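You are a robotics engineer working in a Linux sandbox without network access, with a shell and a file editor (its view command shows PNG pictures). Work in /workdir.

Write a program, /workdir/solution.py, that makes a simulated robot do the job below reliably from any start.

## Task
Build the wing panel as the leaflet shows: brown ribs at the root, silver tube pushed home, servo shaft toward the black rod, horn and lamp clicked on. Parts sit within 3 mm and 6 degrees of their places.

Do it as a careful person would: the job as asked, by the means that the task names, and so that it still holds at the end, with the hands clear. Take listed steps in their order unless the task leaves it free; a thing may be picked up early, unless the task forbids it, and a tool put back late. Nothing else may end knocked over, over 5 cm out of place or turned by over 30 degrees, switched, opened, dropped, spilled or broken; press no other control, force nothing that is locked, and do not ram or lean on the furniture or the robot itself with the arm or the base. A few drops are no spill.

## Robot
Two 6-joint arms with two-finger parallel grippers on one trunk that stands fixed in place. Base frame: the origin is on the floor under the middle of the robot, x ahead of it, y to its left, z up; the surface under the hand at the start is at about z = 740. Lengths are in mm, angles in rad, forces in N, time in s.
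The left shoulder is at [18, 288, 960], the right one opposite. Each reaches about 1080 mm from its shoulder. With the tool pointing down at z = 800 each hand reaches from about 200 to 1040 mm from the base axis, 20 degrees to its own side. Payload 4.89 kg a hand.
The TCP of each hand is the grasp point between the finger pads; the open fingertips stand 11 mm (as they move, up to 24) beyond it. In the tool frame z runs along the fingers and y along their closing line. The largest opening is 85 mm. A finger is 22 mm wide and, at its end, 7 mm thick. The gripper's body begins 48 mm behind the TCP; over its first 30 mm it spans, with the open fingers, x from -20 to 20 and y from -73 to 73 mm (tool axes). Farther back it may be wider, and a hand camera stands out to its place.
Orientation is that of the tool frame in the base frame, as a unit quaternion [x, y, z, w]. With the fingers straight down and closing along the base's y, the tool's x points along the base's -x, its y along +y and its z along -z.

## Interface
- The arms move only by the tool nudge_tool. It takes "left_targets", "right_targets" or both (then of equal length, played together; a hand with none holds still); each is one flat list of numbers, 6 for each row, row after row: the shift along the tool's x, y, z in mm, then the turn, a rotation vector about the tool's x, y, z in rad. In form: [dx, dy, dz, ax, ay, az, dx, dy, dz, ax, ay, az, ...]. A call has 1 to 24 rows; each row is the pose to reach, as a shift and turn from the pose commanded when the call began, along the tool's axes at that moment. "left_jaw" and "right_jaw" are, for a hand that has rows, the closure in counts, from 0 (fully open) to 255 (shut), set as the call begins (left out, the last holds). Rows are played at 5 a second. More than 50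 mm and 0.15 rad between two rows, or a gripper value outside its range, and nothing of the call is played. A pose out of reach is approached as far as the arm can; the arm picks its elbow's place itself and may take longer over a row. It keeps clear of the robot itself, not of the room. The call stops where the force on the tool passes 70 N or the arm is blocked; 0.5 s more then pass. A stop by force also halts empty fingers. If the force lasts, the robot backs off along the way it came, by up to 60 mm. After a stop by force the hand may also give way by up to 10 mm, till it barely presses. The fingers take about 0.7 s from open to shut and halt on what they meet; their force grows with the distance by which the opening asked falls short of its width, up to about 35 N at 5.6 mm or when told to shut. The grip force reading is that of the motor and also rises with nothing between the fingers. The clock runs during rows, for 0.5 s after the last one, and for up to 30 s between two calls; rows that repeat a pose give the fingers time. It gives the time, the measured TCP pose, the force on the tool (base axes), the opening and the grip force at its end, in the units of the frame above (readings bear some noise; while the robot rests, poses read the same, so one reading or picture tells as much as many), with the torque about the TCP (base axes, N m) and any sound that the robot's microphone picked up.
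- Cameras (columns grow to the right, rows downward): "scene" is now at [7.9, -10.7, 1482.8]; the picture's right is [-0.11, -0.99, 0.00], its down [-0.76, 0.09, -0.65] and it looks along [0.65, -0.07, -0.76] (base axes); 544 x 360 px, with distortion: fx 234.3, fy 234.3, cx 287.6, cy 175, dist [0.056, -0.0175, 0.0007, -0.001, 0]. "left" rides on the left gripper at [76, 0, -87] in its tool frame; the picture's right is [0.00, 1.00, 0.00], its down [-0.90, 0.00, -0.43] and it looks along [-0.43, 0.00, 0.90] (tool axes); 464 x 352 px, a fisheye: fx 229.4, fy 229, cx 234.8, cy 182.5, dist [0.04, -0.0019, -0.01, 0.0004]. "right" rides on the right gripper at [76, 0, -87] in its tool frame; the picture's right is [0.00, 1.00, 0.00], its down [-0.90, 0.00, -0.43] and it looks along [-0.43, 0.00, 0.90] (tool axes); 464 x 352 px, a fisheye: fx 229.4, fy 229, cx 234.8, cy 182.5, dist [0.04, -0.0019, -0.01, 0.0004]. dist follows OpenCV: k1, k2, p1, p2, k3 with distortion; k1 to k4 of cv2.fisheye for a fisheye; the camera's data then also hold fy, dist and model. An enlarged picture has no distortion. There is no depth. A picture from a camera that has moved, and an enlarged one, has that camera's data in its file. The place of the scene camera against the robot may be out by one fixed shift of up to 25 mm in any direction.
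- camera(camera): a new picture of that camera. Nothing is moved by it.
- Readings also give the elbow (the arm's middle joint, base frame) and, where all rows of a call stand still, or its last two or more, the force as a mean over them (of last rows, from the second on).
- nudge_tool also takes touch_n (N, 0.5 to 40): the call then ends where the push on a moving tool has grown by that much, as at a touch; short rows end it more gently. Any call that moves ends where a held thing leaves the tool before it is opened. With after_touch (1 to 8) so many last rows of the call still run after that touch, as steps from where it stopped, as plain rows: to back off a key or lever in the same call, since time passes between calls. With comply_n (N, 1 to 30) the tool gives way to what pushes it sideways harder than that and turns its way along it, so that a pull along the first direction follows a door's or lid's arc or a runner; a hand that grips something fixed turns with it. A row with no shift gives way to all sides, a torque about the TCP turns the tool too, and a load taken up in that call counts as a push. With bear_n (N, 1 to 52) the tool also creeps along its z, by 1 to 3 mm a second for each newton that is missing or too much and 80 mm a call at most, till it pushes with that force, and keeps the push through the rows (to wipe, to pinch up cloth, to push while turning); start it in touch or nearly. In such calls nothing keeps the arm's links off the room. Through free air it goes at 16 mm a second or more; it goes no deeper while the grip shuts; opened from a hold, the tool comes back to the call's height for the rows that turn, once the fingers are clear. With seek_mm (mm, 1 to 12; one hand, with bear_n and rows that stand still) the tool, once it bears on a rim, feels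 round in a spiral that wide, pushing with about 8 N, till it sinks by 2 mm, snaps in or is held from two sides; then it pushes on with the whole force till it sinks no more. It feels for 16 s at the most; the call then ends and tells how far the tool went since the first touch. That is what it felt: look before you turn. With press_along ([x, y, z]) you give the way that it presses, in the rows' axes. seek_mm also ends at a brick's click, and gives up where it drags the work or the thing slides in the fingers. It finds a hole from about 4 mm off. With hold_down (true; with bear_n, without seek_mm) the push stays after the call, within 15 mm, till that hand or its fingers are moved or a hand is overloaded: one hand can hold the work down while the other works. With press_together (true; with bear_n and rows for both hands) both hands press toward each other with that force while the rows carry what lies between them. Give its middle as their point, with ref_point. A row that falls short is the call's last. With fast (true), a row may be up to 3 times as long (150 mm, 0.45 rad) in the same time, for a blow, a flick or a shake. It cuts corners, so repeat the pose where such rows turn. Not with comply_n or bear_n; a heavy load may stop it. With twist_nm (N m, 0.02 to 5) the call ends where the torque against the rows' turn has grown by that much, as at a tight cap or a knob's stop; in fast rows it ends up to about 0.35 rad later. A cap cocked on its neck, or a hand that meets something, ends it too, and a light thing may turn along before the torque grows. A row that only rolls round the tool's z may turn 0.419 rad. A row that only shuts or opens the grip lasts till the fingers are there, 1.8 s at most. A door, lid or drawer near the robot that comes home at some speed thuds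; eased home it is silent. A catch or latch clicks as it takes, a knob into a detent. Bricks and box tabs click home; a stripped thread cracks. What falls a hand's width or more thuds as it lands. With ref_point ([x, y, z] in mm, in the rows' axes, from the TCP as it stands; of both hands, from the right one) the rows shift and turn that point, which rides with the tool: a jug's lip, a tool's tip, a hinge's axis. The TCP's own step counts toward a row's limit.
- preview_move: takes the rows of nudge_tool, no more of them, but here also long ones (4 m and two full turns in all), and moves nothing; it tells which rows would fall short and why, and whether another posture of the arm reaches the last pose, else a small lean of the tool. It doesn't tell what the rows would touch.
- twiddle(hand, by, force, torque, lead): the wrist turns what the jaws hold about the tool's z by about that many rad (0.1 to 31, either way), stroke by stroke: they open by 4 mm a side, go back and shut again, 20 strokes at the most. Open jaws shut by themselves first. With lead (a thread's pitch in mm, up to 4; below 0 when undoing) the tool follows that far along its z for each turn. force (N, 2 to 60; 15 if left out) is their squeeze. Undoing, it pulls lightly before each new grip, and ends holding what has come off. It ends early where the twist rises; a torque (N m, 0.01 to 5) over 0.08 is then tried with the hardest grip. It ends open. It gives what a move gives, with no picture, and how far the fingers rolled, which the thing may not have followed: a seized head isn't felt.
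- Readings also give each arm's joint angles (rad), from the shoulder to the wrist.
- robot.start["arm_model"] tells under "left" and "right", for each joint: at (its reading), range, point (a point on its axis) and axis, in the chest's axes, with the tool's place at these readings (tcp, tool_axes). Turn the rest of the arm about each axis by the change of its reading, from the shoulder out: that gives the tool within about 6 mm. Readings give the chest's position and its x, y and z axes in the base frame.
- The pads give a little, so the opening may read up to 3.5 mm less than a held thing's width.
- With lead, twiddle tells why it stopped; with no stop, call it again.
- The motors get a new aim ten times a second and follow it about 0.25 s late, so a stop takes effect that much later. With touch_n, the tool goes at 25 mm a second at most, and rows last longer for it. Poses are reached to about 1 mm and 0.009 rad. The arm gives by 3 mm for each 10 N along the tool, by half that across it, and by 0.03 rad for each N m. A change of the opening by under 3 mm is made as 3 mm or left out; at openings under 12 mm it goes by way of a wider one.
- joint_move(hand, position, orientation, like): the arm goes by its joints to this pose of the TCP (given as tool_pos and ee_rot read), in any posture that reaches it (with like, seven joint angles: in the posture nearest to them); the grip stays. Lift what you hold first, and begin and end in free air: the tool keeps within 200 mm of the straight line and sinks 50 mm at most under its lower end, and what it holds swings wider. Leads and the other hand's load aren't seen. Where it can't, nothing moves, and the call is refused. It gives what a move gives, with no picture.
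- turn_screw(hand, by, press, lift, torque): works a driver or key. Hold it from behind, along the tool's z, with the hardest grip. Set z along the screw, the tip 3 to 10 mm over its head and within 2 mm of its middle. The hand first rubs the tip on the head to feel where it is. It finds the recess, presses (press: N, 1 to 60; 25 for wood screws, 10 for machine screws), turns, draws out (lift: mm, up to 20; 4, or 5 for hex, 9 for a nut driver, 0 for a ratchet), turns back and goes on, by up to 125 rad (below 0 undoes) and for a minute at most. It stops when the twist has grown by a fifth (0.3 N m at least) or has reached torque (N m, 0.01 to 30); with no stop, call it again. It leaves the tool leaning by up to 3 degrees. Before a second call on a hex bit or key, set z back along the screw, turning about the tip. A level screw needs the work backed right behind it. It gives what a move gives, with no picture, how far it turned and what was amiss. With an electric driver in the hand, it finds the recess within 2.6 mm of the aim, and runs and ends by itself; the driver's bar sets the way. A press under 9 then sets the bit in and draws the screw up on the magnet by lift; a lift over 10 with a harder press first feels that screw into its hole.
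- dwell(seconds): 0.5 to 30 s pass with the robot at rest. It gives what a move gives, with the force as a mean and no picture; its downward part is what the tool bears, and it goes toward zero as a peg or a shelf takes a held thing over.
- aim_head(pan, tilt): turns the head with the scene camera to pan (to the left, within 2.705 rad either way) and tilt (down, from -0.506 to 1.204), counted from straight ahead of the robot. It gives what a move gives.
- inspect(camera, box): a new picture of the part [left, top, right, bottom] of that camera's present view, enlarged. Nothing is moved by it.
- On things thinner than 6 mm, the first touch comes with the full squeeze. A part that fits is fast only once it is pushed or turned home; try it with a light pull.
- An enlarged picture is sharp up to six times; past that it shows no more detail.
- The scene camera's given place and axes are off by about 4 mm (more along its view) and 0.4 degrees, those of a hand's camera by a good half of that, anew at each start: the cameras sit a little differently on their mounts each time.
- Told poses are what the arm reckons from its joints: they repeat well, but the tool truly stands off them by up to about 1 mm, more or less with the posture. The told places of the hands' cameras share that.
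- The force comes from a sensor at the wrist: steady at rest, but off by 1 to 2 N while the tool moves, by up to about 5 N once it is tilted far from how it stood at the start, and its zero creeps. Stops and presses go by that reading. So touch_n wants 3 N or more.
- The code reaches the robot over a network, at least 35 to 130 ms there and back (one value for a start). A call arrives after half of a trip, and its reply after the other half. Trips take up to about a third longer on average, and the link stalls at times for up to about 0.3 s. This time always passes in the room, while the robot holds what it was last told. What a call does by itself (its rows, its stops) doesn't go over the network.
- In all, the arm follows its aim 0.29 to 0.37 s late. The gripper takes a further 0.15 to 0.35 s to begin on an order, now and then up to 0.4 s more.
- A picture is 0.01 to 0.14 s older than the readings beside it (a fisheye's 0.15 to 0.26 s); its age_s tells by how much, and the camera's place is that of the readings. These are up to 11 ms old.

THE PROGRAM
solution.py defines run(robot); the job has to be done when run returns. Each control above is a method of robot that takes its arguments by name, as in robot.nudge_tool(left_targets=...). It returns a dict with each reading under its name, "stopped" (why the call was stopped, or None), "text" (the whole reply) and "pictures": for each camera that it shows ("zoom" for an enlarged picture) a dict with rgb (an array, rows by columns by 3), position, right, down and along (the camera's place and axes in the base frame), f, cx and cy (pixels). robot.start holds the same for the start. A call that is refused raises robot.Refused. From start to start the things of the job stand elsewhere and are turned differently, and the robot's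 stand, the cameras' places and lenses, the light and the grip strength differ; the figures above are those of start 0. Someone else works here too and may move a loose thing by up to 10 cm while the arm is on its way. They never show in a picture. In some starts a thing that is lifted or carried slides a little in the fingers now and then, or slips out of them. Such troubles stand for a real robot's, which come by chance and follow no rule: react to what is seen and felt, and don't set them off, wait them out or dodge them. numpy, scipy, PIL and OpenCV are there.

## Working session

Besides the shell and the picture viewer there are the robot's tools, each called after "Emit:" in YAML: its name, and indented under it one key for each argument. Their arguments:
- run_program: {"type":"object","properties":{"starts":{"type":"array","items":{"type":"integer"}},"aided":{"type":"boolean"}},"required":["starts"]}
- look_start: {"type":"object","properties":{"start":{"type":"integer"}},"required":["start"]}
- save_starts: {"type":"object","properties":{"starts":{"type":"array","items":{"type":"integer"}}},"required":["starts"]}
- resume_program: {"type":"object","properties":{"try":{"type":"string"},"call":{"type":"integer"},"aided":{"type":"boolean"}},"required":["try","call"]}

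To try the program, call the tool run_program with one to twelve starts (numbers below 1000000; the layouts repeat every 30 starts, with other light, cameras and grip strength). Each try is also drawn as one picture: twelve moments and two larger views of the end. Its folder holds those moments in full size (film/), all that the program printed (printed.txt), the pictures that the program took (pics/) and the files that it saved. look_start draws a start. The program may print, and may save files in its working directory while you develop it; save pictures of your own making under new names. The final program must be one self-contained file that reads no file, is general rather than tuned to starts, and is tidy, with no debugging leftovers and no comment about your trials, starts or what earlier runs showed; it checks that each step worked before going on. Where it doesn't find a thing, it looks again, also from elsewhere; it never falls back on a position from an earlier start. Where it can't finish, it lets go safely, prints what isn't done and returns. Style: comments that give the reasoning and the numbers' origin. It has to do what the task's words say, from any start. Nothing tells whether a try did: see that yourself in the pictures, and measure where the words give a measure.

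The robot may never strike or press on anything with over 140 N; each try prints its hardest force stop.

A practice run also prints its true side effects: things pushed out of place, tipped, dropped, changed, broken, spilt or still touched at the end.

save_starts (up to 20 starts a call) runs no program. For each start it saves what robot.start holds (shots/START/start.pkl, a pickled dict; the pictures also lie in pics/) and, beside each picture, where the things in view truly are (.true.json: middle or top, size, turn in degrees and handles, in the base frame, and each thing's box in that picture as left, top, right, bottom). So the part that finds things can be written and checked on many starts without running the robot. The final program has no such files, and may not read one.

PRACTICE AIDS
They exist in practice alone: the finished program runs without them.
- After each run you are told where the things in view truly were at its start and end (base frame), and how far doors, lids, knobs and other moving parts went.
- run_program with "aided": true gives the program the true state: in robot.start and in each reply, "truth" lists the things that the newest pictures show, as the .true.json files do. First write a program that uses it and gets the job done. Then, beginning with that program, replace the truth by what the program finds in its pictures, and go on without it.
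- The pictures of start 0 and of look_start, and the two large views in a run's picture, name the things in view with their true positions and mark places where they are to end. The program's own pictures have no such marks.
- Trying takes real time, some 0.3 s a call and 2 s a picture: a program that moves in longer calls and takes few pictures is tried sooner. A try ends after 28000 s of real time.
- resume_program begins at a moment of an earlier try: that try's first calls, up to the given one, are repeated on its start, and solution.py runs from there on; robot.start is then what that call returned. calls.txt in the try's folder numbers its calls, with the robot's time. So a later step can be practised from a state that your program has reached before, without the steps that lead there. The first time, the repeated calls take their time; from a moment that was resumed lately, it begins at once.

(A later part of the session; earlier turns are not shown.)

```bash
cd /workdir; cp -r dev/src dev/src_v5; cat dev/src/10_geometry.py dev/src/20_models.py
```

```text
"""Builds the wing panel on its jig, in the order of the leaflet.

Every thing is a small model made of convex solids, whose edges are fitted to the cameras' pictures.
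Places are given in the jig's frame: the origin is on the table, under the crossing of the root rib and
the main spar; x runs to the trailing edge, y from tip to root, z up. Lengths are in mm, angles in rad.
"""
import heapq
import math
from collections import namedtuple
from dataclasses import dataclass, replace
from functools import cached_property, lru_cache
from itertools import combinations, islice, product

import cv2
import numpy as np
from numpy.linalg import inv, norm
from scipy import ndimage
from scipy.optimize import least_squares
from scipy.spatial import ConvexHull
from scipy.spatial.transform import Rotation

# ---------------------------------------------------------------------------------------------- geometry

UP = np.array([0.0, 0.0, 1.0])


def twist(v):
    """The pose (or poses) given by a shift and a rotation vector, six numbers each."""
    v = np.asarray(v, float)
    pose = np.zeros(v.shape[:-1] + (4, 4))
    pose[..., :3, :3] = Rotation.from_rotvec(v[..., 3:]).as_matrix()
    pose[..., :3, 3] = v[..., :3]
    pose[..., 3, 3] = 1
    return pose


def untwist(pose):
    return np.r_[pose[:3, 3], Rotation.from_matrix(pose[:3, :3]).as_rotvec()]


def frame(x=0.0, y=0.0, z=0.0, yaw=0.0):
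    return twist([x, y, z, 0, 0, yaw])


def turn(x=0.0, y=0.0, z=0.0):
    return twist([0, 0, 0, x, y, z])


def shifted(pose, way):
    return frame(*way) @ pose


def raised(pose, height):
    return frame(z=height) @ pose


def pivoted(pose, pivot, rotation):
    """The pose after a turn, given as a rotation vector, about a fixed point."""
    return twist([*pivot, *rotation]) @ frame(*-pivot) @ pose


def arc(start, end):
    """The rotation vector that takes one direction to another by the shortest way."""
    axis = np.cross(start, end) + (1e-9, 0, 0)
    return unit(axis) * math.atan2(norm(axis), start @ end)


def yaw_of(pose):
    """The direction of the pose's x, seen from above."""
    return math.atan2(pose[1, 0], pose[0, 0])


def slant(pose):
    """How far the pose's z is from upright."""
    return math.acos(np.clip(pose[2, 2], -1, 1))


def carry(pose, points):
    return np.asarray(points, float) @ np.swapaxes(pose[..., :3, :3], -1, -2) + (
        pose[:3, 3] if pose.ndim == 2 else pose[:, None, :3, 3])


def unit(v):
    return v / (norm(v, axis=-1, keepdims=True) + 1e-15)


def wrap(angle):
    return (angle + math.pi) % math.tau - math.pi


def box(xs, ys, zs):
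    return np.array([(x, y, z) for x in xs for y in ys for z in zs], float)


def prism_x(outline, xs):
    return np.array([(x, y, z) for x in xs for y, z in outline], float)


def prism_y(outline, ys):
    return np.array([(x, y, z) for y in ys for x, z in outline], float)


def lathe(rings, x=0.0, y=0.0, sides=24):
    """A solid of revolution about an upright axis; rings are (radius, height)."""
    a = np.arange(sides) * math.tau / sides
    return np.vstack([np.c_[x + r * np.cos(a), y + r * np.sin(a), np.full(sides, z)] for r, z in rings])


def dowel(rings, height):
    """A solid of revolution that lies along x at that height."""
    return lathe(rings)[:, (2, 0, 1)] + height * UP


class Shape:
    """A union of convex solids, each given by its corners, with sample points along its outer edges.

    A white spot is a point that shows white whatever the colour of the rest. The look is the shape whose edges
    a picture shows, where that is not the shape itself."""

    def __init__(self, solids, spacing=2.0, white_spot=None, look=None):
        self.solids, self.white_spot, self.look = solids, white_spot, look or self
        self.corners = np.vstack(solids)
        self.planes = []
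        rows = []
        for corners in solids:
            hull = ConvexHull(corners)
            normals = hull.equations[:, :3]
            self.planes.append(np.unique(hull.equations.round(5), axis=0))
            for a, others in enumerate(hull.neighbors):
                for k, b in enumerate(others):
                    if b > a and normals[a] @ normals[b] < 0.9999:
                        p, q = corners[np.delete(hull.simplices[a], k)]
                        length = norm(q - p)
                        count = max(1, int(length / spacing))
                        # Short edges weigh more per mm: they alone fix a long part lengthwise.
                        weight = length / count / math.sqrt(max(length, 6.0))
                        rows += [np.r_[p + t * (q - p), (q - p) / length, normals[a], normals[b], weight]
                                 for t in (np.arange(count) + 0.5) / count]
        rows = np.array(rows)
        points, a, b = rows[:, :3], rows[:, 6:9], rows[:, 9:12]
        # An edge is a mere seam where one of its faces runs on into another solid.
        seam = (self.distance(points + 0.1 * a - 0.03 * b) < 0) | (self.distance(points + 0.1 * b - 0.03 * a) < 0)
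        self.points, self.along, self.face_a, self.face_b = np.hsplit(rows[~seam, :12], 4)
        self.weight = rows[~seam, 12]
        self.low, self.high = self.corners.min(0), self.corners.max(0)
        self.middle = (self.low + self.high) / 2
        self.radius = norm(self.corners - self.middle, axis=1).max()
        self.slender = self.high[0] - self.low[0] > 10 * (self.high - self.low)[1:].max()

    @cached_property
    def skin(self):
        """Points strewn evenly over the surface, and their normals, each as long as the area that it stands for."""
        hulls = [ConvexHull(corners) for corners in self.solids]
        triangles = np.vstack([hull.points[hull.simplices] for hull in hulls])
        areas = norm(np.cross(*(triangles[:, k] - triangles[:, 0] for k in (1, 2))), axis=1) / 2
        count = 360
        drawn = np.searchsorted(np.cumsum(areas), (np.arange(count) + 0.5) / count * areas.sum())
        points = np.einsum('nk,nkd->nd', np.random.default_rng(0).dirichlet((1, 1, 1), count), triangles[drawn])
        normals = np.vstack([hull.equations[:, :3] for hull in hulls])[drawn]
        outer = self.distance(points + 0.05 * normals) > 0
        return points[outer], normals[outer] * areas.sum() / count

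    @cached_property
    def drawn_out(self):
        """The look of a slender shape, run on past both of its ends."""
        return Shape([solid * (2, 1, 1) for solid in self.look.solids], 1.5)

    @cached_property
    def balance(self):
        """The centre of weight, and the facets that the shape can lie on."""
        volumes = [ConvexHull(corners).volume for corners in self.solids]
        centre = np.average([(corners.min(0) + corners.max(0)) / 2 for corners in self.solids], 0, volumes)
        return centre, ConvexHull(self.corners).equations

    def settle(self, pose):
        """The pose in which the shape comes to rest on the table: it tips onto the facet under its weight."""
        centre, facets = self.balance
        for _ in range(12):
            depths = -(facets @ (*centre, 1)) / np.maximum(facets[:, :3] @ -pose[2, :3], 1e-6)
            pose = pivoted(pose, carry(pose, centre), arc(pose[:3, :3] @ facets[depths.argmin(), :3], -UP))
        return raised(pose, -self.bottom(pose))

    def bottom(self, pose):
        return carry(pose, self.corners)[:, 2].min()

    def top(self, pose):
        return carry(pose, self.corners)[:, 2].max()

    def apart(self, pose, other):
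        """How far a corner moves at the most from the one pose to the other."""
        return norm(carry(pose, self.corners) - carry(other, self.corners), axis=1).max()

    def distance(self, points):
        """A lower bound on each point's distance from the shape; below zero inside it."""
        return np.min([(points @ p[:, :3].T + p[:, 3]).max(1) for p in self.planes], axis=0)

    def gap(self, other, pose, enough):
        """The room between this shape and another one that has that pose in its frame, up to enough."""
        room = enough
        if norm(carry(pose, other.middle) - self.middle) < self.radius + other.radius + enough:
            for shape, points in ((self, carry(pose, other.points)), (other, carry(inv(pose), self.points))):
                points = points[((points > shape.low - room) & (points < shape.high + room)).all(1)]
                if len(points):
                    room = min(room, shape.distance(points).min())
        return room

    def hides(self, points, eye, margin):
        """Which points the shape, grown by the margin, hides from the eye."""
        hidden = np.zeros(len(points), bool)
        for p in self.planes:
            near = points @ p[:, :3].T + p[:, 3] - margin
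            far = p[:, :3] @ eye + p[:, 3] - margin
            cut = near / np.where(near == far, 1e-9, near - far)
            enter = np.where(near > 0, np.where(far > 0, 2, cut), 0).max(1)
            leave = np.where((near <= 0) & (far > 0), cut, 1).min(1)
            hidden |= enter < leave
        return hidden


# ------------------------------------------------------------------------------------------------ models
# All sizes were measured on close pictures of the kit; the places come from the leaflet's view from above.
# A part's frame has x along its length, y across it (the way the fingers close) and z up.

TABLE = 740.0                                   # height of the table in the base frame
SLOTS = (0, -45, -90, -135, -180, -250, -290)   # y of the rib slots, from the root
TIP_SLOT = -337
SADDLES = (-22, -158, -310)                     # y of the spar saddles and of the trailing edge's rests
BED = 30.0                                      # height of the combs, saddles and rests


def jig_solids():
    def post(middle, inner, outer, foot, top):
        side = math.copysign(1, inner)
        return [(middle + inner, foot), (middle + outer, foot), (middle + outer, top),
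                (middle + inner + 1.4 * side, top), (middle + inner, top - 2.6)]

    solids = [box((-66, 144), (-372, 35), (0, 11.1)), prism_x(post(0, 12, 18, 11.1, 37.3), (-8, 8))]
    for xs in ((-26, -14), (74, 86)):
        solids.append(box(xs, (-354.3, 16), (11.1, BED)))
        for side in (1, -1):
            solids += [prism_x(post(y, 2.3 * side, 8.4 * side, BED, 39.4), xs) for y in SLOTS]
            solids.append(prism_x(post(TIP_SLOT, 11.35 * side, 17.3 * side, BED, 39.4), xs))
    for y in SADDLES:
        ys = (y - 6, y + 6)
        solids += [box((-12, 12), ys, (11.1, BED)), box((108, 142), ys, (11.1, BED)),
                   prism_y(post(0, 135.3, 142, BED, 36.3), ys)]
        solids += [prism_y(post(0, 5.25 * side, 12 * side, BED, 36), ys) for side in (1, -1)]
    return solids


# The aerofoil of ribs and tip as (distance from the nose, height), and its notches as (from, to, floor).
FOIL_TOP = ((0, 9.2), (1.8, 13), (5, 16.6), (9.4, 19.4), (18.5, 22.9), (25, 25), (40, 27.3), (53.5, 28),
            (66.5, 28), (80, 27), (95, 25), (113.4, 21.3), (126.5, 18.7), (170, 6.4))
FOIL_BOTTOM = ((0, 9.2), (1.8, 5.7), (6, 3.2), (14, 1.2), (25, 0.3), (40, 0), (170, 0))
NOTCHES = ((10.7, 17.3, 15.2), (54.7, 65.3, 22), (114.7, 125.3, 14.3))
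CHAMFER = 1.2


def foil_slice(start, end, floor=None, roof=None):
    """The outline of the aerofoil between two distances from the nose, with x from mid-chord."""
    stops = sorted({start, end, *(c for c, _ in FOIL_TOP + FOIL_BOTTOM if start < c < end)})
    lower = [(c - 85, np.interp(c, *zip(*FOIL_BOTTOM)) if roof is None else roof) for c in stops]
    if floor is not None:
        return lower + [(start - 85, floor), (end - 85, floor)]
    inner = (start + CHAMFER * (start > 0), end - CHAMFER * (end < 170))
    tops = [*inner, *(c for c in stops if inner[0] < c < inner[1])]
    return (lower + [(c - 85, np.interp(c, *zip(*FOIL_TOP))) for c in tops]
            + [(c - 85, np.interp(c, *zip(*FOIL_TOP)) - 2) for c in (start, end) if 0 < c < 170])


def foil_solids(ys):
    bounds = [0, *(c for notch in NOTCHES for c in notch[:2]), 170]
    outlines = [foil_slice(start, end) for start, end in zip(bounds[::2], bounds[1::2])]
    # The main spar's notch has a twin from below, for the lower spar.
    outlines += [foil_slice(*notch, roof=6.2 if notch is NOTCHES[1] else None) for notch in NOTCHES]
    return [prism_y(outline, ys) for outline in outlines]


def tip_solids():
    whole = np.array(foil_slice(0, 170))
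    outer = np.vstack([prism_y(whole, (-3.2,)), prism_y(whole * (1, 0.86), (-11,))])
    return foil_solids((-3.2, 11)) + [outer, lathe(((7.3, 22), (7.3, 28.1)), -0.8, 2),
                                      lathe(((1.9, 28.1), (1.9, 32.5), (1.1, 34.2)), -0.8, 2, 12)]


def mount_solids():
    def wall(inner, outer, side):
        """In section, with the chamfer that leads the servo in."""
        return np.array([(inner, 0), (outer, 0), (outer, 12.4), (inner + 1.7, 12.4), (inner, 10.3)]) * (side, 1)

    solids = [box((-33, -21.1), (-11.6, 11.6), (12.4, 14.7)), box((24.4, 33), (-11.6, 11.6), (4.7, 7.1))]
    for side in (1, -1):
        solids += [box((19.4 * side, 24.4 * side), (-11.6, 11.6), (0, 12.4)),
                   prism_x(wall(7.2, 11.6, side), (-19.4, 19.4)), prism_y(wall(14.4, 19.4, side), (-7.2, 7.2))]
    return solids


SHAFT = -7.15   # x of the shaft on the servo
JIG = Shape(jig_solids(), 3.0)
COMBS = Shape(JIG.solids[1:], 3.0)   # the jig's blue parts
SPAR = Shape([box((-175, 175), (-5, 5), (0, 6))])
RIB = Shape(foil_solids((-2, 2)), 1.3)
TIP = Shape(tip_solids())
WEDGE = twist([0, 0, 2.07, -0.086, 0, 0])   # the middle plane of the trailing edge when that lies on a face
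STRIP = Shape([carry(WEDGE, prism_x(((-12.5, -3.15), (12.5, -1), (12.5, 1), (-12.5, 3.15)), (-168, 168)))])
ROD = Shape([dowel(((3, -175), (3, 175)), 3)], 3.0)
# The tube's flanks mirror what lies under it, so only its upper part stands out.
GLEAM = Shape([dowel(((1.8, -92.5), (3, -89.2), (3, 89.2), (1.8, 92.5)), 5)])
TUBE = Shape([dowel(((2.5, -92.5), (4, -89.2), (4, 89.2), (2.5, 92.5)), 4)], look=GLEAM)
MOUNT = Shape(mount_solids(), 1.5)
SERVO = Shape([box((-14, 14), (-6.65, 6.65), (0, 25.6)), box((-19.4, 19.4), (-6.65, 6.65), (18.6, 20.3)),
               lathe(((6.44, 25.6), (6.44, 29.6)), SHAFT), lathe(((2.6, 25.6), (2.6, 28.9)), 1.3, 0, 16),
               lathe(((2.44, 29.6), (2.44, 33.2), (1.7, 34.4)), SHAFT, 0, 16)], 1.0, (SHAFT, 0, 33))
HORN = Shape([lathe(((5.5, 0), (5.5, 9))), box((4, 22), (-3, 3), (6.9, 8.9))], 1.0)
LAMP = Shape([lathe(((6.5, 0), (6.5, 10), (5.3, 12.5), (3.2, 15), (1, 16)))], 1.0)

# What the parts come in, and the leaflet, which leans back by 30 degrees from its foot at x = 0.
RACK_BASE = box((-57, 66), (-105, 105), (0, 5))
RACK_SLOTS = [frame(0, y, 5) for y in range(90, -91, -30)]
RACK = Shape([RACK_BASE] + [carry(slot, box((x - 6, x + 6), (2.8 * side, 6.7 * side), (0, 6)))
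                            for slot, x, side in product(RACK_SLOTS, (-45, 55), (1, -1))], 3.0)
FULL_RACK = Shape([RACK_BASE] + [carry(slot, solid) for slot in RACK_SLOTS for solid in RIB.solids], 3.0)
SPAR_TRAY = Shape([box((-104, 104), (-50, 50), (0, 4))]
                  + [box((x - 4, x + 4), (-50, 50), (4, 18)) for x in (-100, 100)], 4.0)
LONG_TRAY = Shape([box((-74, 74), (-52, 60), (0, 4))]
                  + [box((x - 5, x + 5), (-52, 60), (4, 18)) for x in (-69, 69)], 4.0)
TRAY_HEIGHT = 14.0
HOLDERS = (RACK, SPAR_TRAY, LONG_TRAY)
LEAFLET = Shape([prism_y(((0, 2), (150, 262), (200, 0), (3, 0)), (-212, 212))], 6.0)
LEAFLET_FOOT = Shape([box((0, 50), (-212, 212), (0, 2))], 6.0)


# ------------------------------------------------------------------------------------------------- grips

DOWN = np.diag([-1.0, 1.0, -1.0, 1.0])      # the tool with its fingers down, closing along y, its camera toward -x
PAD = 11.0                                  # half the width of a finger
ACROSS, LENGTHWISE, EDGEWISE = np.eye(4), frame(yaw=math.pi / 2), turn(x=math.pi / 2)   # closing along y, x, z


def fingertip(width):
    """How far the fingers reach beyond the TCP at that opening; they swing on 57 mm links."""
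    return math.sqrt(57 ** 2 - (width / 2 - 6.3) ** 2) - 32.8


# The joints at the forearm's end fit into a ball of 70 mm radius.
FOREARM_END = Shape([lathe(((30, -70), (70, -30), (70, 30), (30, 70)), sides=8)], 10.0)


@lru_cache(None)
def gripper(width, whole=True):
    """The gripper at that opening, in the tool's frame: body, palm and fingers; whole, with camera and wrist."""
    half, tip = width / 2, fingertip(width)
    solids = [box((-38, 38), (-42, 42), (-150, -70)), box((-20, 20), (-30, 30), (-70, -48))]
    solids += [box((38, 98), (-24, 24), (-125, -72)), lathe(((60, -150), (60, -300)), sides=8)] * whole
    for side in (1, -1):
        link = ((half + 7.5, tip - 6), (half + 16.5, tip - 16), (half + 20, tip - 40), (half + 7.5, tip - 40))
        knuckle = ((half + 2, tip - 38), (half + 24, tip - 38), (max(half + 31, 58), -62), (max(half + 31, 58), -78),
                   (8, -78))
        solids += [box((-PAD, PAD), (half * side, (half + 7.5) * side), (tip - 38, tip)),
                   prism_x(np.array(link) * (side, 1), (-8, 8)), prism_x(np.array(knuckle) * (side, 1), (-20, 20))]
    return Shape(solids, 4.0)


@lru_cache(None)
def bite(width):
    """The space between the fingers."""
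    return Shape([box((-PAD, PAD), (-width / 2, width / 2), (fingertip(width) - 38, fingertip(width)))], 4.0)


@dataclass(frozen=True, eq=False)
class Grip:
    tool: np.ndarray        # the tool's pose in the part's frame
    contact: np.ndarray     # the place between the pads, in the tool's frame; the part can pivot about its y
    width: float
    cost: float             # about 1 for each thing that makes the grip less sure
    fitting: bool           # whether the part can go into the wing with it


def grips(shape, closing, places, leans, depths, fitting=False, offsets=(0,), camera_sides=(0, math.pi), doubt=0.0):
    """Grips on the places (x, z) of a shape, the first place being the best.

    The tool leans about the closing line, and the place lies so deep between the pads and so far off their middle."""
    found = []
    for (rank, (x, z)), lean, side, depth, offset in product(enumerate(places), leans, camera_sides, depths, offsets):
        contact = frame(x, 0, z) @ closing
        tips = contact @ turn(y=lean) @ frame(yaw=side) @ DOWN @ frame(offset, 0, depth)
        points = carry(inv(tips), np.vstack([shape.points, shape.skin[0]]))
        between = points[(abs(points[:, 0]) < PAD) & (points[:, 2] < 0) & (points[:, 2] > -38), 1]
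        width = np.ptp(between)
        tool = tips @ frame(0, between.min() + width / 2, -fingertip(width))
        cost = doubt + 0.3 * rank + 3 * (1 / depth - 1 / depths[0]) + abs(offset) / 6
        found.append(Grip(tool, inv(tool) @ contact, width, cost, fitting))
    return found


@dataclass(frozen=True, eq=False)
class Release:
    pose: np.ndarray        # of the part as it is let go, over the origin
    rest: float             # the slant at which it comes to lie
    topple: float           # the angle by which it tips till then
    cost: float


@dataclass(frozen=True, eq=False)
class Kind:
    """What there is to know about one sort of part."""
    name: str
    shape: Shape
    colour: str
    shelf: float                        # the height at which it is laid out
    grips: list
    likenesses: tuple = (np.eye(4),)    # turns after which it is the same part
    axis: tuple = None                  # a point and the direction of the line that it is round about

    @property
    def fitting_grips(self):
        return [grip for grip in self.grips if grip.fitting]

    @cached_property
    def releases(self):
        """The ways to let the part go on the table; the more upright it ends and the less it topples, the better.

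        A small part can be let go tilted, if it would tip onto the same side from 0.17 rad more or less."""
        shape, found = self.shape, []
        if shape.radius > 50:
            poses = [np.eye(4), *(shape.settle(turn(x=angle)) for angle in (math.pi / 2, -math.pi / 2))]
        else:
            poses = [turn(*axis * angle) for axis, angle in product(np.eye(3)[:2], FINELY_ROUND)
                     if np.ptp([slant(shape.settle(turn(*axis * (angle + off)))) for off in (-0.17, 0, 0.17)]) < 0.2]
        for pose in poses:
            rest = shape.settle(pose)
            topple = norm(arc(pose[2, :3], rest[2, :3]))
            pose = shifted(pose, -np.r_[carry(pose, shape.middle)[:2], shape.bottom(pose)])
            found += [Release(pose @ likeness, round(slant(rest), 1), topple, 3 * slant(rest) + 6 * topple)
                      for likeness in self.likenesses]
        return found

    def plain(self, pose):
        """Of the poses that look the same, the most upright; a round part is turned till its y is level."""
        if self.axis:
            point, direction = carry(pose, self.axis[0]), pose[:3, :3] @ self.axis[1]
            level = np.cross(UP, direction)
            if norm(level) > 0.1:
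                pose = pivoted(pose, point, direction * math.atan2(np.cross(pose[:3, 1], level) @ direction,
                                                                   pose[:3, 1] @ level))
        return min((pose @ likeness for likeness in self.likenesses), key=lambda pose: round(slant(pose), 3))


def at(xs, z):
    return [(x, z) for x in xs]


def rolled(angle, z):
    return frame(z=z) @ turn(x=angle) @ frame(z=-z)


# With its fitting grips a part is taken as it is laid out. The others set it right after a fall: a long part is
# handed to the other hand, and a small one turns by a quarter as the tool swings from one side to the other.
STEEP = (0, -0.2, 0.2, -0.4, 0.4)
EITHER_FACE = (0, -0.35, 0.35, math.pi, math.pi - 0.35, math.pi + 0.35)
FINELY_ROUND = np.arange(48) * math.tau / 48
ALL_ROUND = FINELY_ROUND[::2]
CORNERS = (0, -5, 5, -8.5, 8.5)     # close to the table, a leaning tool gets at a small part only with a corner
END_FOR_END = (np.eye(4), frame(yaw=math.pi))
GAPS = (6.5, 51.5, -51)             # where the fingers on a long part pass between ribs, saddles and rests
ANYWHERE = (0, 30, -30, 60, -60, 90, -90, 120, -120, 150, -150)


def foil_grips(shape, z, depths):
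    """By the faces, or by top and bottom, preferably where those run nearly parallel."""
    return (grips(shape, ACROSS, at((0, -10, 10, 25, -30, 40, -48), z), STEEP, (9, 5), True)
            + grips(shape, ACROSS, at((-25, 0, 25, -50, 50), 10), (-0.7, 0.7, *EITHER_FACE[3:]), (7, 1))
            + grips(shape, EDGEWISE, at((-25, -10, -42, 12, 42, -58, 58), 10), EITHER_FACE, depths))


def askew_grips():
    """For a rib that lies aslant on the rack, where the tool cannot lean with it: the fingers go round both edges."""
    return [grip for skew in (0.25, -0.25, 0.5, -0.5, 0.7, -0.7)
            for grip in grips(RIB, EDGEWISE @ turn(x=skew), at((-10, -25, 8), 14), (0, math.pi),
                              14 * abs(math.sin(skew)) + np.array([3, 1, 0]), doubt=1 + 3 * abs(skew))]


def small_grips(shape, z, lengthwise_z, skews=(0,)):
    """From all round, with either closing line that lets the part turn upright; the third gets it out of a corner."""
    found = grips(shape, ACROSS, [(0, z)], FINELY_ROUND, (5, 2.7), offsets=CORNERS)
    for skew in skews:
        found += grips(shape, frame(yaw=skew) @ LENGTHWISE, [(0, lengthwise_z)], ALL_ROUND, (5, 2.7), offsets=CORNERS)
    return found + grips(shape, EDGEWISE, [(0, shape.middle[2])], ALL_ROUND, (5, 2.7, 1), offsets=CORNERS[:3], doubt=1)


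SPRUCE_SPAR = Kind('spar', SPAR, 'spruce', TRAY_HEIGHT,
                   grips(SPAR, ACROSS, at(GAPS, 3), STEEP, (4.5, 2.5, 1.2), True)
                   + grips(SPAR, ACROSS, at(ANYWHERE, 3), (0, -0.6, 0.6), (4.5, 2))
                   + grips(SPAR, EDGEWISE, at(ANYWHERE, 3), (0,), (6, 3.5)),
                   tuple(end @ rolled(angle, 3) for angle in (0, math.pi) for end in END_FOR_END))
# Close to a neighbour, only the fingers' thin ends fit beside a rib.
BROWN_RIB = Kind('brown rib', RIB, 'brown', 5.0,
                 foil_grips(RIB, 19, (7, 3, 1.2)) + askew_grips()
                 + grips(RIB, ACROSS, at((-8, -43), 24), (0,), (2,), True, doubt=2))
BALSA_RIB = replace(BROWN_RIB, name='balsa rib', colour='balsa')
WING_TIP = Kind('wing tip', TIP, 'white', 0.0, foil_grips(TIP, 17, (8, 3)))
EDGE_STRIP = Kind('trailing edge', STRIP, 'balsa', TRAY_HEIGHT,
                  grips(STRIP, ACROSS, at((-44.5, 46, -20, 20), 2), STEEP, (4, 1.4), True)
                  + grips(STRIP, ACROSS, at(ANYWHERE, 2), (0, -0.6, 0.6), (4, 1.4))
                  + grips(STRIP, EDGEWISE, at(ANYWHERE, 2), (0, math.pi), (8,)),
                  (np.eye(4), WEDGE @ turn(y=math.pi) @ inv(WEDGE)))
CARBON_ROD = Kind('black rod', ROD, 'black', TRAY_HEIGHT,
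                  grips(ROD, ACROSS, at(GAPS, 3), STEEP, (4, 2.2), True)
                  + grips(ROD, ACROSS, at(ANYWHERE, 3), (0, -0.6, 0.6), (4, 2.2)),
                  END_FOR_END, ((0, 0, 3), (1, 0, 0)))
# The tube is taken by the end that stays outside the wing: best with the tool leaning back so far that the hand's
# camera sees the other end and the hole that it has to enter, else upright.
SILVER_TUBE = Kind('silver tube', TUBE, 'silver', TRAY_HEIGHT,
                   grips(TUBE, ACROSS, at((82, 85), 4), (0.8,), (5,), True, camera_sides=(0,))
                   + grips(TUBE, ACROSS, at((85, 88), 4), (0, 0.2), (5, 3), True, camera_sides=(0,), doubt=5)
                   + grips(TUBE, ACROSS, at(ANYWHERE[:5], 4), (0, -0.6, 0.6), (5, 3)),
                   END_FOR_END, (GLEAM.middle, (1, 0, 0)))
SERVO_MOUNT = Kind('servo mount', MOUNT, 'orange', 0.0,
                   grips(MOUNT, ACROSS, at((0, -8, 8), 9), STEEP, (6,), True) + small_grips(MOUNT, 7, 10))
# The servo is taken above the mount's rim.
AILERON_SERVO = Kind('servo', SERVO, 'grey', 0.0,
                     grips(SERVO, ACROSS, at((-3, -7, 3), 25), STEEP, (3.5,), True) + small_grips(SERVO, 19.5, 19.5))
# On its side, the horn lies askew by 0.11 rad, since its lever is narrower than its hub.
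SERVO_HORN = Kind('horn', HORN, 'white', 0.0,
                  grips(HORN, ACROSS, at((0,), 4.5), STEEP, (2.7,), True, (0, -4, 4, -7, 7))
                  + small_grips(HORN, 4.5, 7.9, (-0.11, 0.11)))
RED_LAMP = Kind('lamp', LAMP, 'red', 0.0,
                grips(LAMP, ACROSS, at((0,), 5), STEEP, (3,), True, (0, -5, 5))
                + grips(LAMP, ACROSS, at((0,), 6), ALL_ROUND, (2.7, 1.5), offsets=CORNERS),
                tuple(frame(yaw=angle) for angle in ALL_ROUND[::2]), ((0, 0, 0), (0, 0, 1)))
```

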